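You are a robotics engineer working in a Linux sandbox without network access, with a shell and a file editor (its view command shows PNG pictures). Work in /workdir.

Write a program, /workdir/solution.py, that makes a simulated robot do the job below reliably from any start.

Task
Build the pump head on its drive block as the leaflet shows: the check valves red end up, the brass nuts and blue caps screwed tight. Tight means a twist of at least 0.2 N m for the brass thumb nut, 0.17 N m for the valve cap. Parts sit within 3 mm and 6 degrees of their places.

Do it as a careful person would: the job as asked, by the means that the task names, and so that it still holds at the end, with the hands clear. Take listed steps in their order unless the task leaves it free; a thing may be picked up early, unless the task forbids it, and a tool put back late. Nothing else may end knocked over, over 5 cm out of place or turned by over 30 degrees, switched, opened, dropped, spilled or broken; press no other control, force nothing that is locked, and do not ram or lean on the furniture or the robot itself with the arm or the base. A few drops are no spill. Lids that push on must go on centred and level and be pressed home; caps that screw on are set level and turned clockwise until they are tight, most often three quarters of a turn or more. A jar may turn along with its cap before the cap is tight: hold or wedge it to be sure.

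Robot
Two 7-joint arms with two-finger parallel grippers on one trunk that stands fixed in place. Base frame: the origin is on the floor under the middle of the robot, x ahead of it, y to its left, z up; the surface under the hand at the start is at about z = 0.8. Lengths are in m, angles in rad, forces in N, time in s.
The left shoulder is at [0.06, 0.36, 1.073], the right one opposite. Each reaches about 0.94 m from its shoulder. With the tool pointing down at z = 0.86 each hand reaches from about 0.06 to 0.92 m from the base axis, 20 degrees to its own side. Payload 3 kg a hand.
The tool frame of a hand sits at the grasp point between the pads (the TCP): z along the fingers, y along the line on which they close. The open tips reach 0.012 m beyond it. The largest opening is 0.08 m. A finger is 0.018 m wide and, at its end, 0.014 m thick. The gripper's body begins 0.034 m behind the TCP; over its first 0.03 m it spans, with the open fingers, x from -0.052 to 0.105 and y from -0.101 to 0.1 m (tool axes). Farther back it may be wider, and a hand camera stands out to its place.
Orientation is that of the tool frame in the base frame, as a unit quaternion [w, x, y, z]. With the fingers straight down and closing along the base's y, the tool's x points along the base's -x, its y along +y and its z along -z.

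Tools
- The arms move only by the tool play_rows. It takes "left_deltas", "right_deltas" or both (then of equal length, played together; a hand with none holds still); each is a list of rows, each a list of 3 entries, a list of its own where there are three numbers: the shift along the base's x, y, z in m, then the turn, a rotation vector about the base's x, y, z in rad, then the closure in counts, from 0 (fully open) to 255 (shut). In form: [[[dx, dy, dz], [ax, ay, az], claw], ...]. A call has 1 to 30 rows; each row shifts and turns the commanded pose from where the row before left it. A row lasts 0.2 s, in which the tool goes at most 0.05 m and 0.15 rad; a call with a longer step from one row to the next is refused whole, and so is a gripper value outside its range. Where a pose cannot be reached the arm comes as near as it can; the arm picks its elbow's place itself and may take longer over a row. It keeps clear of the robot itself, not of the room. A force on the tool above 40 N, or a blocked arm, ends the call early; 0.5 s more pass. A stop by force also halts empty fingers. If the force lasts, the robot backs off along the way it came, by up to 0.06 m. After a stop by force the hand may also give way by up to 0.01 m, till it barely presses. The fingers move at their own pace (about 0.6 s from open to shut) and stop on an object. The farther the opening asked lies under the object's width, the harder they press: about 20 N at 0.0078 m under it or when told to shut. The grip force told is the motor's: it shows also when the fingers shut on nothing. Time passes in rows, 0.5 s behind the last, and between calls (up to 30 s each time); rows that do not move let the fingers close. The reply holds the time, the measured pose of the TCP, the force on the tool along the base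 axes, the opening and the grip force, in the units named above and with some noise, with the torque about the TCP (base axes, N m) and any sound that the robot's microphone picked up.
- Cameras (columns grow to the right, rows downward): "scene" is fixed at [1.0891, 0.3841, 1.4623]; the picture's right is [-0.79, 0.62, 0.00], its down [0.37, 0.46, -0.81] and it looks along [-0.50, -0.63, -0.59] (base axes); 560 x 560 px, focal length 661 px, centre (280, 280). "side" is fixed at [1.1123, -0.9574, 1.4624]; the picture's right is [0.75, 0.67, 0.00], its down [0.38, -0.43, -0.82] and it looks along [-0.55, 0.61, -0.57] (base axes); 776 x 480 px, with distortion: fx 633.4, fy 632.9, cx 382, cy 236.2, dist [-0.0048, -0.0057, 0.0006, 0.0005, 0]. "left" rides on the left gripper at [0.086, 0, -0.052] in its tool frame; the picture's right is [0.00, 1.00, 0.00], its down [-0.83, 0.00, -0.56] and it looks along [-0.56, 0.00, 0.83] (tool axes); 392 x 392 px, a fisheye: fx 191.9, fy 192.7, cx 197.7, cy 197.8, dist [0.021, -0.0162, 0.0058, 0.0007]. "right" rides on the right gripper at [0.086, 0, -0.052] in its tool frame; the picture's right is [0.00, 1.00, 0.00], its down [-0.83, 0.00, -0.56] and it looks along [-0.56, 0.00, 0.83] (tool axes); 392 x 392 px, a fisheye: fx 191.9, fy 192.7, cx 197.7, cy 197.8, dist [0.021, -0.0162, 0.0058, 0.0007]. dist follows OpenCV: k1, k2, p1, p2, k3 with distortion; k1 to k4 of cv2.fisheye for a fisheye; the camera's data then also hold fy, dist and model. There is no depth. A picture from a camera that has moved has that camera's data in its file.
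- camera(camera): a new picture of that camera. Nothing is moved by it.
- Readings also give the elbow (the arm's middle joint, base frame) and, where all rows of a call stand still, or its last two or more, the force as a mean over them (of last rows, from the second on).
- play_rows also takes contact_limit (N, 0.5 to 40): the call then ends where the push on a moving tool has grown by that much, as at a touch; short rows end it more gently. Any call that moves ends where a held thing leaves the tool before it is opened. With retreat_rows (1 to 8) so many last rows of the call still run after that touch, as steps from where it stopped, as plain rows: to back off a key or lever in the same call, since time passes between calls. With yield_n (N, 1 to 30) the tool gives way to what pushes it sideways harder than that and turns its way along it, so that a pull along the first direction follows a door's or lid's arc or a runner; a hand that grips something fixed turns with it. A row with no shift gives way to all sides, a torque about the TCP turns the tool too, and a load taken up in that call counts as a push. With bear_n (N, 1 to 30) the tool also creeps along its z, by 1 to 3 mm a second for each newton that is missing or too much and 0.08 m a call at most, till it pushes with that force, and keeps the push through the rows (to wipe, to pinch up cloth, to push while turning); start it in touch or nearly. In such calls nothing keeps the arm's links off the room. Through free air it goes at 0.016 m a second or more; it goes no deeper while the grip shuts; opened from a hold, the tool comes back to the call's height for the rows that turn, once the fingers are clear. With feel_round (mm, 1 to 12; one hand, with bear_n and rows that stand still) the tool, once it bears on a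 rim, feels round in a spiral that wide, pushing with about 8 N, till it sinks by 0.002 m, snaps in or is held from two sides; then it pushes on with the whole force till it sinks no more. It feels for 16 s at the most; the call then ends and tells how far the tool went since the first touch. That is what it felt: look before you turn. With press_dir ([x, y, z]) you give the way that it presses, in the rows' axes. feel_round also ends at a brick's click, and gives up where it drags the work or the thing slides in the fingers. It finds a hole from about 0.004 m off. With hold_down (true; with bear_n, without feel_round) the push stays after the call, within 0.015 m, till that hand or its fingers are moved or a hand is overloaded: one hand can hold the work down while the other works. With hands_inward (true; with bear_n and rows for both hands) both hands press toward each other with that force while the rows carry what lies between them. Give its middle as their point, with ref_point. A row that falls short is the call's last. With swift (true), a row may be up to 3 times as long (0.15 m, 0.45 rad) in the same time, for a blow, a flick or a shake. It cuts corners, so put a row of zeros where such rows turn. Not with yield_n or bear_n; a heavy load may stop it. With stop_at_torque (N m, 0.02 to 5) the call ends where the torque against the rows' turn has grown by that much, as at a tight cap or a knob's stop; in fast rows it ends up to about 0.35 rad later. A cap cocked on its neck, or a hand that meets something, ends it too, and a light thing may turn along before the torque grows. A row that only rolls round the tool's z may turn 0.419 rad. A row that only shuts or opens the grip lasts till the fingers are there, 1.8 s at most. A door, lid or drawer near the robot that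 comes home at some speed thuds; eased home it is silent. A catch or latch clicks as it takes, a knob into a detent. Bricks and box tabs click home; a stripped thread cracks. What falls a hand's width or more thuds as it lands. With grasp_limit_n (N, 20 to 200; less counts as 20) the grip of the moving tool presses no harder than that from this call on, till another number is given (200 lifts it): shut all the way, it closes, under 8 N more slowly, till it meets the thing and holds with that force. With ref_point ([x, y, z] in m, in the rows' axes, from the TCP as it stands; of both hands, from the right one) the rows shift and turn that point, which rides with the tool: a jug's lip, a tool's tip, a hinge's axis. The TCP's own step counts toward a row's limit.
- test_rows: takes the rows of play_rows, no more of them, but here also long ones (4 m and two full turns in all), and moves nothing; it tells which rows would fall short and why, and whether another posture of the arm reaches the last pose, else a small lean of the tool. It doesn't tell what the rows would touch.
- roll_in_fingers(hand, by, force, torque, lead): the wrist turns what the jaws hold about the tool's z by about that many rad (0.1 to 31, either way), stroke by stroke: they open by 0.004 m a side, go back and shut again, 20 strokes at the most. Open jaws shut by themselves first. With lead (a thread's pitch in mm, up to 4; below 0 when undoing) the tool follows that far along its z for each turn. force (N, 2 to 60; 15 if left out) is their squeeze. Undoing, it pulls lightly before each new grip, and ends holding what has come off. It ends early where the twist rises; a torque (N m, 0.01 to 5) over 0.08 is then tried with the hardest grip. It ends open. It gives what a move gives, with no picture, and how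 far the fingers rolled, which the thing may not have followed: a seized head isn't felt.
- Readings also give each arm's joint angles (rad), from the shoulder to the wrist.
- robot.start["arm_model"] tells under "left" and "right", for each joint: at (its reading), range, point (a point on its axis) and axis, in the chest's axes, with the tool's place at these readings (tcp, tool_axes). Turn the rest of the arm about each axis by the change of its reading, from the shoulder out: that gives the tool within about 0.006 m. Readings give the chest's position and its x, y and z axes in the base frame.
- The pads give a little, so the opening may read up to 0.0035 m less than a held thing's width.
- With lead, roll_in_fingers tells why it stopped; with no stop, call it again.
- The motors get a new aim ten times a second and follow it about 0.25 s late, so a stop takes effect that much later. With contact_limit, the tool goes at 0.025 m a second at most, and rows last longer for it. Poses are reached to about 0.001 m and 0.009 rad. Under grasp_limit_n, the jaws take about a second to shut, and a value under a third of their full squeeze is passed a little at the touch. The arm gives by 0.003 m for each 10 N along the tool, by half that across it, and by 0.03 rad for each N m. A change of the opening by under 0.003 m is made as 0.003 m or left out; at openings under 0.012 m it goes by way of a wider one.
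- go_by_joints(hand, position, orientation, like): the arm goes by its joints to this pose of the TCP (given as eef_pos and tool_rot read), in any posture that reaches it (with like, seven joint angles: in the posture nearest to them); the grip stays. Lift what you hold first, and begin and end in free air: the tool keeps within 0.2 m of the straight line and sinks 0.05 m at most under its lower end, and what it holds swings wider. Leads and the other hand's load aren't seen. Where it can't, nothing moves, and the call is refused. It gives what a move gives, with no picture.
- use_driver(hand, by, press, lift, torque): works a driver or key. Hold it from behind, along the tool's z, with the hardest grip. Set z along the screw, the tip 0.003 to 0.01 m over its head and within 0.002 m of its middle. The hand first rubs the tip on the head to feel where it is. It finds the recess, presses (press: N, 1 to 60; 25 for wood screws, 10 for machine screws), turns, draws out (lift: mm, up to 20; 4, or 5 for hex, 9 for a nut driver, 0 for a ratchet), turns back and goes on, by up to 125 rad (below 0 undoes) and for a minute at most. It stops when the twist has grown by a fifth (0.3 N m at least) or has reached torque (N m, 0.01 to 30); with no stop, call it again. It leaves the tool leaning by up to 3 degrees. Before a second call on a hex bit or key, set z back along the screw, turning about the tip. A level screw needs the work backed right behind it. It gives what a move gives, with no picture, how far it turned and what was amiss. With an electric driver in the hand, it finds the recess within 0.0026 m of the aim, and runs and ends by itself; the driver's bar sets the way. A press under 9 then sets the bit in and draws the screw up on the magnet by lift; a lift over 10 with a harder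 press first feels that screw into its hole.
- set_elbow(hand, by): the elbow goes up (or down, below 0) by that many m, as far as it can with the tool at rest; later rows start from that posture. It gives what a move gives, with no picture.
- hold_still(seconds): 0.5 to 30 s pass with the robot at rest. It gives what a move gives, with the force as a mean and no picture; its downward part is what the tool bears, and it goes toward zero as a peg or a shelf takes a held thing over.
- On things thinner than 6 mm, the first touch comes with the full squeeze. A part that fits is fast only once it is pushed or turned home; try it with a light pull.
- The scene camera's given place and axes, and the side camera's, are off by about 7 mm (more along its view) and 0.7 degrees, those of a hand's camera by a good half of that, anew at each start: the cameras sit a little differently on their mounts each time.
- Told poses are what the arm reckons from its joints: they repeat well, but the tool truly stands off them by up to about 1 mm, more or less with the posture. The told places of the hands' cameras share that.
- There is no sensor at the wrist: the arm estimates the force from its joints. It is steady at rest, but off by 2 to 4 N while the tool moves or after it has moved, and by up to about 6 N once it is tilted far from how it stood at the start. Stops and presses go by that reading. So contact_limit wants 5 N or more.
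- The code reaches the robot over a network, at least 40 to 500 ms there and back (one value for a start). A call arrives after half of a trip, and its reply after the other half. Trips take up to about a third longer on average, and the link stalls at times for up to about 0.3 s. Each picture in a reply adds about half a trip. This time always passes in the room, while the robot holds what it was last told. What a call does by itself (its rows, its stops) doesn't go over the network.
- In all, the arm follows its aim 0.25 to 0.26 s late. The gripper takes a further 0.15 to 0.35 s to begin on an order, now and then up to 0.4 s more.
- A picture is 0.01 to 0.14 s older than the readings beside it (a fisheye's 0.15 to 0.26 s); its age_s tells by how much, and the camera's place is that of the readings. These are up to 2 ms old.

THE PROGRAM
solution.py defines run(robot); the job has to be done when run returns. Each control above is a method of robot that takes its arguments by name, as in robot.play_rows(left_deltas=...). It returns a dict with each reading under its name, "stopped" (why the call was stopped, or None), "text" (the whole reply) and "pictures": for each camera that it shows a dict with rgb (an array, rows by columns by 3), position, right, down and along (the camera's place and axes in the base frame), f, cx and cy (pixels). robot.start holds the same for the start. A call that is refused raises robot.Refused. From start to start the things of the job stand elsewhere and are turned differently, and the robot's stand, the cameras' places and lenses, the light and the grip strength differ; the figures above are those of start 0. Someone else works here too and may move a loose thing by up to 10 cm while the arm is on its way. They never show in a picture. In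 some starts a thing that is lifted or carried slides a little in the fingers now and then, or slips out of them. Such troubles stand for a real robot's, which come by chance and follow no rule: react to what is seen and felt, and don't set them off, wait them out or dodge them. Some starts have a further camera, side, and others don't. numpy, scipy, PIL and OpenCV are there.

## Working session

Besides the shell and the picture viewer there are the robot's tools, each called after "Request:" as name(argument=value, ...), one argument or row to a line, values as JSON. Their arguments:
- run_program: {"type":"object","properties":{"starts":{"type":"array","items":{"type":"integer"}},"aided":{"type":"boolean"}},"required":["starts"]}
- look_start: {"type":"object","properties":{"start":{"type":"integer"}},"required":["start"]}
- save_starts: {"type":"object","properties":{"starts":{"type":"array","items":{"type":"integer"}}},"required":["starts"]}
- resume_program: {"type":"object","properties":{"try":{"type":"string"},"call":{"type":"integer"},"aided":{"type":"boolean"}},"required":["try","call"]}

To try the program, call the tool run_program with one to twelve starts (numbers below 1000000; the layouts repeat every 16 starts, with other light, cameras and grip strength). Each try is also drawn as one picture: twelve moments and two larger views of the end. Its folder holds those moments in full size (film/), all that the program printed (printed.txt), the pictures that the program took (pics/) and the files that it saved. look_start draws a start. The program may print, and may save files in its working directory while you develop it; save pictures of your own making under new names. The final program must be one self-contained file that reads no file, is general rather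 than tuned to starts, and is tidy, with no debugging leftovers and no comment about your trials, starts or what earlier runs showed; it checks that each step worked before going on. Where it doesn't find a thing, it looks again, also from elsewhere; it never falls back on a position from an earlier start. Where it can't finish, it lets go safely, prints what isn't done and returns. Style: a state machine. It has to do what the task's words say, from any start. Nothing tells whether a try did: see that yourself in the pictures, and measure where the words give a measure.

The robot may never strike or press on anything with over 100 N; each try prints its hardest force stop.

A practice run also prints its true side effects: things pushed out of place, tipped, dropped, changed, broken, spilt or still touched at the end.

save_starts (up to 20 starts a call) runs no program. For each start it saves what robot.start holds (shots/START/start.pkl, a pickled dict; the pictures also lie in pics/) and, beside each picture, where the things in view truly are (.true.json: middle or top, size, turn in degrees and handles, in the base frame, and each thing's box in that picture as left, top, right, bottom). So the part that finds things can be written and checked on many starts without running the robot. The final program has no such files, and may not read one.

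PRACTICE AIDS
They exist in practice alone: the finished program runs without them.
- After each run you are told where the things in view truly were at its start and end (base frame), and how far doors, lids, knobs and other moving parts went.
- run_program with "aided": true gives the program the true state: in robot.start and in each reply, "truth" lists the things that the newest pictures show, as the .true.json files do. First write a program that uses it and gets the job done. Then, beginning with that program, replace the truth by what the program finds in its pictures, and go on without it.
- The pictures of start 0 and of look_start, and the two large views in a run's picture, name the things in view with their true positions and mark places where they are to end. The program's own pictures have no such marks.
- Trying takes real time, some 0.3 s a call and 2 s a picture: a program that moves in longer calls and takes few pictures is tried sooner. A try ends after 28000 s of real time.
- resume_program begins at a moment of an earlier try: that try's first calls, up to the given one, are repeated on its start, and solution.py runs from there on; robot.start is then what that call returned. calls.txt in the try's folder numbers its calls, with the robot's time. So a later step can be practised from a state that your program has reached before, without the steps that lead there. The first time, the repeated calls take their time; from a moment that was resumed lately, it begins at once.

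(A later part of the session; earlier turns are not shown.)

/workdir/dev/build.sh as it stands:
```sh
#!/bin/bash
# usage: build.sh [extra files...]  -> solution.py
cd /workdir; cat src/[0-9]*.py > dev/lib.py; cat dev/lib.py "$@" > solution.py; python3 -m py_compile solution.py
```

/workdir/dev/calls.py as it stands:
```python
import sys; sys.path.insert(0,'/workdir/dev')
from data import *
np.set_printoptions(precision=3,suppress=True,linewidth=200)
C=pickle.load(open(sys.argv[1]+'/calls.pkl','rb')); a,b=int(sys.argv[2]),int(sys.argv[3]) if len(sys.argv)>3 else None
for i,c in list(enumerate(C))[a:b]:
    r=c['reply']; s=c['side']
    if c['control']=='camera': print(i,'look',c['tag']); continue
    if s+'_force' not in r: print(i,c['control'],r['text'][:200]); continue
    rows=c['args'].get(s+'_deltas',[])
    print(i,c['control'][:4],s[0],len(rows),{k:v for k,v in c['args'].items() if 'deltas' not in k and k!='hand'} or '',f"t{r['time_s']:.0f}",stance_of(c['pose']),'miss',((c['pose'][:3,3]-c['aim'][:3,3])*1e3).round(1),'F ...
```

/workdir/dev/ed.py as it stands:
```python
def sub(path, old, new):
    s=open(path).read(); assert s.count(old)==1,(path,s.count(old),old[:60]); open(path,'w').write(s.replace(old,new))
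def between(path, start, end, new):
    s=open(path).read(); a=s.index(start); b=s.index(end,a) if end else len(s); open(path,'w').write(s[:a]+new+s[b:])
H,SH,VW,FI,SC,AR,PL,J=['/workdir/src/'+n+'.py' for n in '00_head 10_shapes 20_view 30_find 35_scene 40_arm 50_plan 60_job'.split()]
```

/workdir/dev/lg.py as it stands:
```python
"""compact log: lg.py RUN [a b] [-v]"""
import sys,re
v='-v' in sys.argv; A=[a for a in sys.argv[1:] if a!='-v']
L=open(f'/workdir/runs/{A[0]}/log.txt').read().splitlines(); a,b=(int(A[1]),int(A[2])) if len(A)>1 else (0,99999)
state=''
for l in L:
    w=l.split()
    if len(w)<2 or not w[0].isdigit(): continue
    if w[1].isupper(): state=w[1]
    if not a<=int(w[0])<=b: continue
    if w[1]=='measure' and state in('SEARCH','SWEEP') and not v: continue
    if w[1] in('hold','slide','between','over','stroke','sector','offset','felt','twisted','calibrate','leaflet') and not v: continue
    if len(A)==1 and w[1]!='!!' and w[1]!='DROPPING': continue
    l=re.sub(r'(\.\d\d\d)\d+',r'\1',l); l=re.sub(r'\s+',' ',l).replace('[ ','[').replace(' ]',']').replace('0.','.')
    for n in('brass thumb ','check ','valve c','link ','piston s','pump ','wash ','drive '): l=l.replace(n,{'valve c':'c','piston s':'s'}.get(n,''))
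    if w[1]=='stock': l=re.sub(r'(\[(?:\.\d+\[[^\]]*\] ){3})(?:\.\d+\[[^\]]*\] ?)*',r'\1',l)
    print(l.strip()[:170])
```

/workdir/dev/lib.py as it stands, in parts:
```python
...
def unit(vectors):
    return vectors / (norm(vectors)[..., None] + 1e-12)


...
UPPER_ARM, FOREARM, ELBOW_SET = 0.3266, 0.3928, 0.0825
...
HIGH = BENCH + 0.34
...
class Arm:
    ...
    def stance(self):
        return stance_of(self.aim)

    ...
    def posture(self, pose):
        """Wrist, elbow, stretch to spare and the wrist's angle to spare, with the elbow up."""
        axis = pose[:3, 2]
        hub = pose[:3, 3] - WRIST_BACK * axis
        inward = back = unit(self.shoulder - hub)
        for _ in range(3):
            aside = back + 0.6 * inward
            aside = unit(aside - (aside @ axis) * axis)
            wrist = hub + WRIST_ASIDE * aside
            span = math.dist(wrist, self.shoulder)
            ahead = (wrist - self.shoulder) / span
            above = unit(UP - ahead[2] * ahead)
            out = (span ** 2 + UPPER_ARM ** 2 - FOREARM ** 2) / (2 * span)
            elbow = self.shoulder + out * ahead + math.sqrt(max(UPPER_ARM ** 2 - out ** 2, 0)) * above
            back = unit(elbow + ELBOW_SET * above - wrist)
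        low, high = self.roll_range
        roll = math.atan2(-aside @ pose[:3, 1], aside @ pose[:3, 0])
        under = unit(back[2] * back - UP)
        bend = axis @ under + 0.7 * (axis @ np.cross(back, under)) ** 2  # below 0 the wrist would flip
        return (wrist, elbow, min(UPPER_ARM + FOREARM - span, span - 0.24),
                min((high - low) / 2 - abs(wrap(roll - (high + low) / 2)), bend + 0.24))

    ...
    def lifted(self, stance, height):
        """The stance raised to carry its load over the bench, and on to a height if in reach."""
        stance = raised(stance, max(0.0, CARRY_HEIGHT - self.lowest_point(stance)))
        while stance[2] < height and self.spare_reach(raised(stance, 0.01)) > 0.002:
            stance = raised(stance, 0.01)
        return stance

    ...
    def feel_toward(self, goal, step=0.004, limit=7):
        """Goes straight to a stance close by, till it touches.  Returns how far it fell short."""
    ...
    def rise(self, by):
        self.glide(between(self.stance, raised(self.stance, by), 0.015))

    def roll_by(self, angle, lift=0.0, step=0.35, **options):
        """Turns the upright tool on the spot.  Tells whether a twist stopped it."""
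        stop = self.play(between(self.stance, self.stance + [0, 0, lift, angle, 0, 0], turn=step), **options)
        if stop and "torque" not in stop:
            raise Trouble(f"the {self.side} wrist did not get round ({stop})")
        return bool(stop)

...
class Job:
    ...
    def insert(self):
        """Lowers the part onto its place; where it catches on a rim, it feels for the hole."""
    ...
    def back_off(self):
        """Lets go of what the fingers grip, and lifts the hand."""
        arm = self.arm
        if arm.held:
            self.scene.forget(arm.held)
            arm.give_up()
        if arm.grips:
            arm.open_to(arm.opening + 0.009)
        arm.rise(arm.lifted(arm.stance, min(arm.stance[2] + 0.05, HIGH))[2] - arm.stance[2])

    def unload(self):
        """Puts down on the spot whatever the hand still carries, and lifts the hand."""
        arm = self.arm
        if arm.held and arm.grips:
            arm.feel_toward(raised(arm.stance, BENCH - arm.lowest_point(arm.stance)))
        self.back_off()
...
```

```bash
cd /workdir && export OMP_NUM_THREADS=1 && mkdir -p old/v46 && cp src/* old/v46/ && python - <<'E'
import sys; sys.path.insert(0,'dev')
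from ed import *
sub(AR,'''        return (wrist, elbow, min(UPPER_ARM + FOREARM - span, span - 0.24),
''','''        crowding = math.dist(wrist[:2], self.shoulder[:2] * [1, -1]) - 0.21  # by the other shoulder
        return (wrist, elbow, min(UPPER_ARM + FOREARM - span, span - 0.24, crowding),
''')
sub(AR,'''    def roll_by(self, angle''','''    def work_free(self):
        """Feels a little way toward the middle of the arm's reach, which lies well over the bench."""
        way = unit(self.shoulder + (0.55, 0, 0.2) - self.stance[:3])
        self.feel_toward(self.stance + [*0.03 * way, 0, 0, 0])

    def roll_by(self, angle''')
sub(J,'''        arm.rise(arm.lifted(arm.stance, min(arm.stance[2] + 0.05, HIGH))[2] - arm.stance[2])

    def unload''','''        try:
            arm.rise(arm.lifted(arm.stance, min(arm.stance[2] + 0.05, HIGH))[2] - arm.stance[2])
        except Trouble:
            arm.work_free()
            raise

    def unload''')
E
dev/build.sh dev/rec.py; cat dev/plans.py | head -60; python dev/lg.py 046_start144
```

```text
"""plans every part of a layout on its own, and the routes for it"""
import sys,os,time,importlib.util,numpy as np,math
sys.path.insert(0,'/workdir/dev'); from mock import Mock
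spec=importlib.util.spec_from_file_location('sol',os.environ.get('SOL','/workdir/solution.py')); S=importlib.util.module_from_spec(spec); spec.loader.exec_module(S)
S.note=lambda *a:None
def setup(n):
    m=Mock(n%16); j=S.Job(m); j.scene.things=S.true_things([m.start['truth']]); j.arm=j.arms[0]
    if not j.scene.all_of(S.LEAFLET): j.scene.things.append(S.Thing(S.LEAFLET,S.upright(.974,.408,.8,-1.57)))
    j.builder=j.nearest_arm(j.scene.block.middle)
    return j
def plan_all(j,limit=99):
    out=[]
    while j.steps:
        j.part=None; j.choose(); t=time.time(); st=j.plan(); t=time.time()-t; g=j.grasp; p=j.part
        r=min(S.norm((p.middle-a.shoulder)[:2]) for a in j.arms); name=f"{p.shape.name.split()[-1]}({p.middle[0]:.2f},{p.middle[1]:.2f},r{r:.2f})"+(f' {t:.0f}s' if t>2 else '')
        if st.__name__=='move_leaflet':
            L=j.scene.leaflet; j.leaflet_home=L.pose; arm=j.nearest_arm(L.middle)
            try: w=S.leaflet_way(arm,L,L.pose,S.ASIDE,j.scene.cloud(L)); out.append(f"LEAFLET for {name} {w[0].round(2)}")
            except S.Trouble as e: out.append(f'**{e}')
            L.pose=S.leaflet_track(L.pose,min(S.ASIDE,S.OUTERMOST-abs(L.pose[1,3]))); continue
        if st.__name__!='approach': out.append(f"**{name} {st.__name__}"+('(nospot)' if g else ''))
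        elif j.spot is not None: out.append(f"{name} {g.arm.side[0]} l{g.stance[4]:.2f}"+(f" ROLL{g.stance[5]:.2f}" if g.stance[5] else '')+f"->({j.spot.pose[0,3]:.2f},{j.spot.pose[1,3]:.2f})")
        elif g.stance[4]: out.append(f"{name} direct l{g.stance[4]:.2f}")
        p.pose=j.place_at(j.fitting.seat); p.fitted=True; j.steps.pop(0)
    if j.leaflet_home is not None:
        L=j.scene.leaflet
        try: w=S.leaflet_way(j.nearest_arm(L.middle),L,j.leaflet_home,0,j.scene.cloud(L)); out.append(f"BACK {w[0].round(2)}")
        except S.Trouble as e: out.append(f'**back {e}')
    return out
if __name__=='__main__':
  for n in map(int,sys.argv[1:]):
    j=setup(n); t0=time.time(); out=plan_all(j)
    print(n,f'{time.time()-t0:.0f}s','; '.join(out),flush=True)
173 !! pick: something is in the way of the plate
211 !! DROPPING plate tries 1
211 !! carry: the plate has left the fingers
260 !! set_down: the right arm did not get through (out of reach)
305 !! DROPPING plate tries 3
305 !! carry: the plate has left the fingers
481 !! DROPPING head tries 0
481 !! carry: the head has left the fingers
500 !! no head is known
579 !! set_down: the head has left the fingers
616 !! DROPPING head tries 6
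616 !! carry: the head has left the fingers
661 !! set_down: the head has left the fingers
750 !! done: all parts are seated, and the nuts and caps took their twist
```

```bash
cd /workdir && export OMP_NUM_THREADS=1 && (timeout 400 python dev/plans.py 0 1 2 3 4 5 6 7 > /tmp/pa.txt 2>&1 & timeout 400 python dev/plans.py 8 9 10 11 12 13 14 15 > /tmp/pb.txt 2>&1; wait); cat /tmp/pa.txt /tmp/pb.txt | cut -c1-420; python dev/lg.py 046_start144 560 665 | head -70
```

```text
0 0s cap(0.80,-0.08,r0.79) r l0.00->(0.78,-0.10)
1 22s seal(0.90,0.04,r0.90) 11s l l0.70->(0.72,0.02); LEAFLET for seal(0.93,-0.23,r0.88) 10s [ 0.47 -0.21  0.92  0.61 -0.95 -1.03]; seal(0.93,-0.23,r0.88) r l0.48->(0.82,-0.30); cap(0.90,0.14,r0.87) l l0.48->(0.74,0.00); BACK [ 0.41 -0.61  0.92  0.63 -0.95 -1.03]
2 7s LEAFLET for plate(0.94,-0.44,r0.89) 3s [ 0.47 -0.28  0.89 -2.53  0.95  1.03]; **plate(0.94,-0.44,r0.89) 3s drag; BACK [ 0.42 -0.68  0.89 -2.51  0.95  1.03]
3 7s LEAFLET for plate(0.93,-0.28,r0.88) 4s [ 0.46 -0.17  0.92  0.63 -0.95 -1.03]; plate(0.93,-0.28,r0.88) r l0.48->(0.80,-0.36); seal(0.89,-0.02,r0.89) r l0.58->(0.72,0.00); seal(0.73,0.18,r0.69) l l0.00->(0.70,0.06); nut(0.86,-0.19,r0.82) r l-0.20->(0.80,-0.18); valve(0.85,0.06,r0.84) l l-0.20->(0.74,0.00); capillary(0.67,0.14,r0.65) r l0.00->(0.68,0.08); BACK [ 0.41 -0.57  0.92  0.63 -0.95 -1.03]
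4 2s seal(0.74,0.09,r0.74) direct l0.20; nut(0.83,-0.18,r0.79) r l-0.20->(0.80,-0.18); cap(0.45,-0.23,r0.41) r l0.20->(0.44,-0.18)
5 4s seal(0.77,0.21,r0.72) l l0.00->(0.56,0.22); nut(0.77,-0.01,r0.80) l l0.00->(0.72,0.02); valve(0.73,0.12,r0.71) l l0.00->(0.72,0.02); cap(0.82,-0.07,r0.82) r l0.35->(0.78,-0.10); capillary(0.85,0.06,r0.85) 2s l l0.35->(0.56,0.06)
6 3s piston(0.78,-0.05,r0.78) direct l-0.20; piston(0.78,-0.10,r0.77) r l0.00->(0.64,-0.14); seal(0.86,-0.19,r0.82) r l-0.20->(0.62,-0.16); valve(0.63,-0.27,r0.58) r l0.00->(0.58,-0.20); cap(0.82,0.05,r0.82) 2s l l0.20->(0.60,0.02)
7 26s LEAFLET for valve(0.91,-0.09,r0.89) 24s [ 0.47 -0.32  0.92  0.29 -1.03 -1.32]; valve(0.91,-0.09,r0.89) r l0.58->(0.76,-0.10); BACK [ 0.42 -0.7   0.92  0.29 -1.03 -1.32]
8 6s seal(0.80,-0.10,r0.78) direct l-0.20; nut(0.84,-0.02,r0.85) l l0.48->(0.74,-0.02); valve(0.69,0.15,r0.67) l l0.00->(0.68,0.08); cap(0.78,0.07,r0.78) l l0.00->(0.72,0.02); capillary(0.67,0.23,r0.62) 3s l l0.00->(0.66,0.12)
9 23s plate(0.59,-0.46,r0.54) r l0.00 ROLL-0.12->(0.74,-0.44); seal(0.85,0.14,r0.82) l l-0.20->(0.74,-0.02); nut(0.56,-0.21,r0.52) r l0.20->(0.58,-0.18); LEAFLET for nut(0.92,-0.18,r0.88) 20s [ 0.46 -0.23  0.92  0.63 -0.95 -1.03]; nut(0.92,-0.18,r0.88) r l-0.53->(0.82,-0.28); valve(0.87,0.02,r0.88) r l0.70->(0.76,-0.04); BACK [ 0.41 -0.63  0.92  0.63 -0.95 -1.03]
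10 1s cap(0.86,-0.25,r0.81) r l0.20 ROLL0.12->(0.82,-0.32); capillary(0.51,-0.17,r0.49) direct l0.20
11 3s seal(0.79,-0.04,r0.80) direct l0.20; seal(0.68,0.20,r0.64) l l0.00->(0.52,0.24); head(0.83,-0.11,r0.81) r l0.35->(0.80,-0.16); valve(0.74,0.03,r0.76) direct l-0.20; capillary(0.88,-0.04,r0.88) 2s l l0.48->(0.76,-0.04)
12 56s plate(0.88,-0.43,r0.83) r l0.35->(0.82,-0.44); seal(0.76,0.06,r0.76) l l0.00->(0.72,0.02); valve(0.81,-0.10,r0.79) direct l-0.20; valve(0.68,0.11,r0.66) direct l0.20; LEAFLET for cap(0.93,-0.30,r0.88) 53s [ 0.46 -0.21  0.89 -2.49  0.95  1.03]; cap(0.87,-0.13,r0.84) r l-0.20->(0.80,-0.16); cap(0.93,-0.30,r0.88) r l0.48->(0.82,-0.30); capillary(0.55,0.06,r0.57) r l0.00->(0.52,0.06); BACK [ 0.41 -0.61  0.89 -2.51
13 4s seal(0.74,0.27,r0.69) l l0.00->(0.68,0.08); cap(0.79,-0.05,r0.79) r l-0.20->(0.76,-0.04); cap(0.86,0.17,r0.83) l l-0.20->(0.70,0.06); capillary(0.68,0.26,r0.63) 3s l l0.00->(0.66,0.12)
14 20s nut(0.55,-0.38,r0.49) r l0.35->(0.58,-0.38); valve(0.86,-0.12,r0.84) 17s r l0.48 ROLL0.12->(0.76,-0.10); valve(0.72,0.14,r0.70) l l0.00->(0.68,0.08); cap(0.83,-0.26,r0.78) r l0.20->(0.82,-0.26); cap(0.82,-0.08,r0.81) r l0.35->(0.78,-0.10)
15 4s seal(0.49,-0.22,r0.45) direct l-0.20; seal(0.80,0.08,r0.79) l l0.00->(0.72,0.02); LEAFLET for nut(0.90,-0.53,r0.86) [ 0.45 -0.28  0.92  0.65 -0.95 -1.03]; nut(0.90,-0.53,r0.86) r l0.35->(0.80,-0.52); valve(0.74,0.10,r0.72) direct l-0.20; cap(0.88,-0.18,r0.84) r l-0.20->(0.80,-0.18); cap(0.92,-0.06,r0.91) r l0.80->(0.78,-0.10); BACK [ 0.41 -0.68  0.92  0.63 -0.95 -1.03]
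563 PLAN t1055 head@[.812 -.300 .816]/21.9
563 APPROACH t1055 head@[.812 -.300 .816]/21.9 right [.805 -.35 .823 -1.189 -.2 .] spot (array([.48, .26, .8]), .0, array([.46, .24, .84, -.67, 1.37, -.]))
570 measure head [.1 .2 .6] merit .58 [#195 #196 #197] <true [-.2 -1.2 -.6] z.8 yaw22 tilt90>
570 PICK t1064 head@[.812 -.300 .816]/22.2
579 SET_DOWN t1074 head@[.812 -.300 .839]/22.2 right [.805 -.35 .823 -1.183 -.2 .] spot (array([.48, .26, .8]), .0, array([.46, .24, .84, -.67, 1.37, -.]))
579 !! set_down: the head has left the fingers
579 RECOVER t1076 head@[.812 -.299 .896]/22.2
580 SEARCH t1078 head@[.812 -.299 .896]/22.2
591 stock head [.71[.834 -.351] .38[.883 -.346] .37[.784 -.356] ] <true [12.5 -32.9 -75.1] z.8 yaw6 tilt0>
591 stock cap [.07[.595 -.339] .07[.594 -.338] .07[.629 -.37] ] <true [12.5 -32.9 -75.1] z.8 yaw6 tilt0>
591 EXAMINE t1089 head@[.833 -.350 .8]/6.3
601 stock head [.73[.834 -.351] .39[.784 -.357] .37[.884 -.346] ] <true [-.8 -1.1 -.] z.8 yaw6 tilt0>
601 stock cap [.06[.864 -.316] .06[.794 -.324] .06[.743 -.354] ] <true [-.8 -1.1 -.] z.8 yaw6 tilt0>
601 PLAN t1125 head@[.833 -.351 .8]/6.2
601 APPROACH t1125 head@[.833 -.351 .8]/6.2 right [.828 -.352 .822 3.25 . .] spot None
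607 measure head [.1 .3 .4] merit .77 [#209 #210 #211] <true [-1. -1. -.4] z.8 yaw6 tilt0>
607 PICK t1141 head@[.834 -.351 .8]/6.2
616 !! DROPPING head tries 6
616 !! carry: the head has left the fingers
616 RECOVER t1158 head@[.592 -.246 .934]/6.0
617 REVIEW t1160 head@[.592 -.246 .934]/6.0
625 measure block [-1. .5 .] merit .69 [#214 #215 #216] <true [-.2 -1.4 -.5] z.8 yaw94 tilt0>
625 review .138 head@[.619 -.277 .881]/94.4 <true [-98.6 43.5 -139.8] z.8 yaw59 tilt90>
625 SEARCH t1169 head@[.592 -.246 .934]/6.0
635 stock head [.54[.494 -.202] .40[.482 -.195] .27[.677 -.26] ] <true [-98.6 43.5 -139.8] z.8 yaw59 tilt90>
635 stock cap [.28[.785 -.09] .28[.785 -.09] .28[.786 -.091] ] <true [-98.6 43.5 -139.8] z.8 yaw59 tilt90>
635 stock nut [.37[.676 -.017] .35[.668 -.024] .20[.615 -.321] ] <true [-98.6 43.5 -139.8] z.8 yaw59 tilt90>
635 EXAMINE t1181 head@[.475 -.191 .816]/58.7
645 stock head [.51[.494 -.202] .41[.482 -.195] .31[.52 -.159] ] <true [.3 -.9 -.] z.8 yaw59 tilt90>
645 stock cap [.06[.635 -.204] .06[.635 -.204] .06[.635 -.204] ] <true [.3 -.9 -.] z.8 yaw59 tilt90>
645 stock nut [.21[.599 -.221] .19[.597 -.216] .17[.661 -.27] ] <true [.3 -.9 -.] z.8 yaw59 tilt90>
645 PLAN t1230 head@[.476 -.191 .816]/58.8
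645 APPROACH t1230 head@[.476 -.191 .816]/58.8 right [.5 -.235 .823 2.597 .2 .] spot (array([.44, .2 , .8]), .0, array([.45, .22, .88, -.54, -1.1 , .]))
652 measure head [.2 .1 .2] merit .63 [#226 #227 #228] <true [-.2 -.8 .1] z.8 yaw59 tilt90>
652 PICK t1271 head@[.476 -.191 .816]/58.9
661 SET_DOWN t1281 head@[.476 -.191 .840]/59.0 right [.5 -.235 .823 2.599 .2 .] spot (array([.44, .2 , .8]), .0, array([.45, .22, .88, -.54, -1.1 , .]))
661 !! set_down: the head has left the fingers
661 RECOVER t1282 head@[.476 -.191 .915]/59.0
662 SEARCH t1284 head@[.476 -.191 .915]/59.0
```

```bash
cd /workdir && python dev/calls.py runs/046_start144 575 581 | cut -c1-260; python dev/calls.py runs/046_start144 657 663 | cut -c1-260;  python dev/lg.py 046_start144 661 760 | grep -v stock | head -40; tail -12 runs/046_start144/printed.txt; grep -n "" runs/046_start144/calls.txt | sed -n 578,582p | cut -c1-300
```

```text
575 look pick
576 play r 1 {'grasp_limit_n': 200} t1073 [ 0.805 -0.35   0.823 -1.186 -0.199  0.001] miss [-0.2 -0.1 -0.3] F [1.2, 0.3, -1.7] w 0.016 q  
577 play r 4  t1074 [ 0.805 -0.349  0.846 -1.183 -0.197  0.003] miss [ 0.2  0.1 23.5] F [-1.1, 1.5, -8.1] w 0.016 q  
578 look pick
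579 play r 6  t1078 [ 0.805 -0.349  0.952 -1.186 -0.198 -0.   ] miss [-0.1  0.  49.4] F [1.5, 0.2, -3.2] w 0.0 q  
580 play r 1  t1079 [ 0.805 -0.349  0.952 -1.186 -0.198 -0.   ] miss [-0.1  0.  -0.7] F [1.5, 0.1, -3.2] w 0.08 q  
657 look pick
658 play r 1 {'grasp_limit_n': 200} t1279 [ 0.5   -0.235  0.823  2.6    0.202 -0.   ] miss [ 0.1  0.  -0.2] F [-0.4, 0.1, -0.7] w 0.016 q  
659 play r 4  t1281 [ 0.5   -0.235  0.847  2.6    0.199  0.001] miss [ 0.  -0.3 24.2] F [1.4, -0.3, -7.2] w 0.016 q  
660 look pick
661 play r 6  t1284 [ 0.5   -0.235  0.972  2.6    0.202 -0.   ] miss [-0.2  0.1 50.2] F [0.3, 1.6, -3.6] w 0.0 q  
662 play r 1  t1286 [ 0.5   -0.235  0.972  2.6    0.202 -0.   ] miss [-0.2  0.1  0.2] F [0.2, 1.7, -3.5] w 0.08 q  
661 SET_DOWN t1281 head@[.476 -.191 .840]/59.0 right [.5 -.235 .823 2.599 .2 .] spot (array([.44, .2 , .8]), .0, array([.45, .22, .88, -.54, -1.1 , .]))
661 !! set_down: the head has left the fingers
661 RECOVER t1282 head@[.476 -.191 .915]/59.0
662 SEARCH t1284 head@[.476 -.191 .915]/59.0
673 EXAMINE t1295 head@[.511 -.214 .8]/6.2
685 PLAN t1352 head@[.511 -.215 .8]/6.2
685 APPROACH t1352 head@[.511 -.215 .8]/6.2 right [.504 -.227 .822 4.192 -.35 .] spot (array([.46, -.22, .8]), .0, array([.47, -.23, .82, -1.04, -.35, .]))
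691 measure head [-.2 -.1 .4] merit .75 [#240 #241 #242] <true [-.1 -1. -.4] z.8 yaw60 tilt0>
691 PICK t1376 head@[.511 -.215 .8]/6.1
702 SET_DOWN t1388 head@[.511 -.215 .824]/6.2 right [.504 -.227 .822 -2.093 -.35 .] spot (array([.46, -.22, .8]), .0, array([.47, -.23, .82, -1.04, -.35, .]))
708 PLAN t1403 head@[.46 -.22 .8]/12.2
708 APPROACH t1403 head@[.46 -.22 .8]/12.2 right [.46 -.22 .822 -1.044 . .] spot None
715 measure head [.9 .9 .6] merit .77 [#245 #246 #247] <true [-1. -.9 -.6] z.8 yaw120 tilt0>
715 PICK t1409 head@[.461 -.219 .8]/12.4
726 CARRY t1421 head@[.460 -.218 .824]/12.5
732 measure block [-.4 -.4 -.1] merit .76 [#250 #251 #252] <true [-.2 -1. -.4] z.8 yaw94 tilt0>
732 INSERT t1430 head@[.62 -.277 .930]/94.1
739 insert .068 -5.400 <true [.2 -.3 -.2] z.868 yaw94 tilt0>
739 LET_GO t1440 head@[.618 -.277 .868]/94.1
740 INSPECT t1442 head@[.619 -.278 .868]/94.2
748 measure block [.1 .1 .4] merit .77 [#254 #255 #256] <true [-.2 -1.1 -.9] z.8 yaw94 tilt0>
748 seated .731 [. .000 .000] [#254 #255 #256] <true [-.1 -.1 -.] z.868 yaw94 tilt0>
748 FINISH t1450
750 !! done: all parts are seated, and the nuts and caps took their twist
211 carry: the wash plate has left the fingers
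260 set_down: the right arm did not get through (out of reach)
305 DROPPING wash plate tries 3
305 carry: the wash plate has left the fingers
481 DROPPING pump head tries 0
481 carry: the pump head has left the fingers
500 no pump head is known
579 set_down: the pump head has left the fingers
616 DROPPING pump head tries 6
616 carry: the pump head has left the fingers
661 set_down: the pump head has left the fingers
750 done: all parts are seated, and the nuts and caps took their twist
578:578 736.9 s play_rows
579:579 736.9 s test_rows
580:580 738.5 s play_rows
581:581 738.5 s camera
582:582 738.7 s test_rows
```

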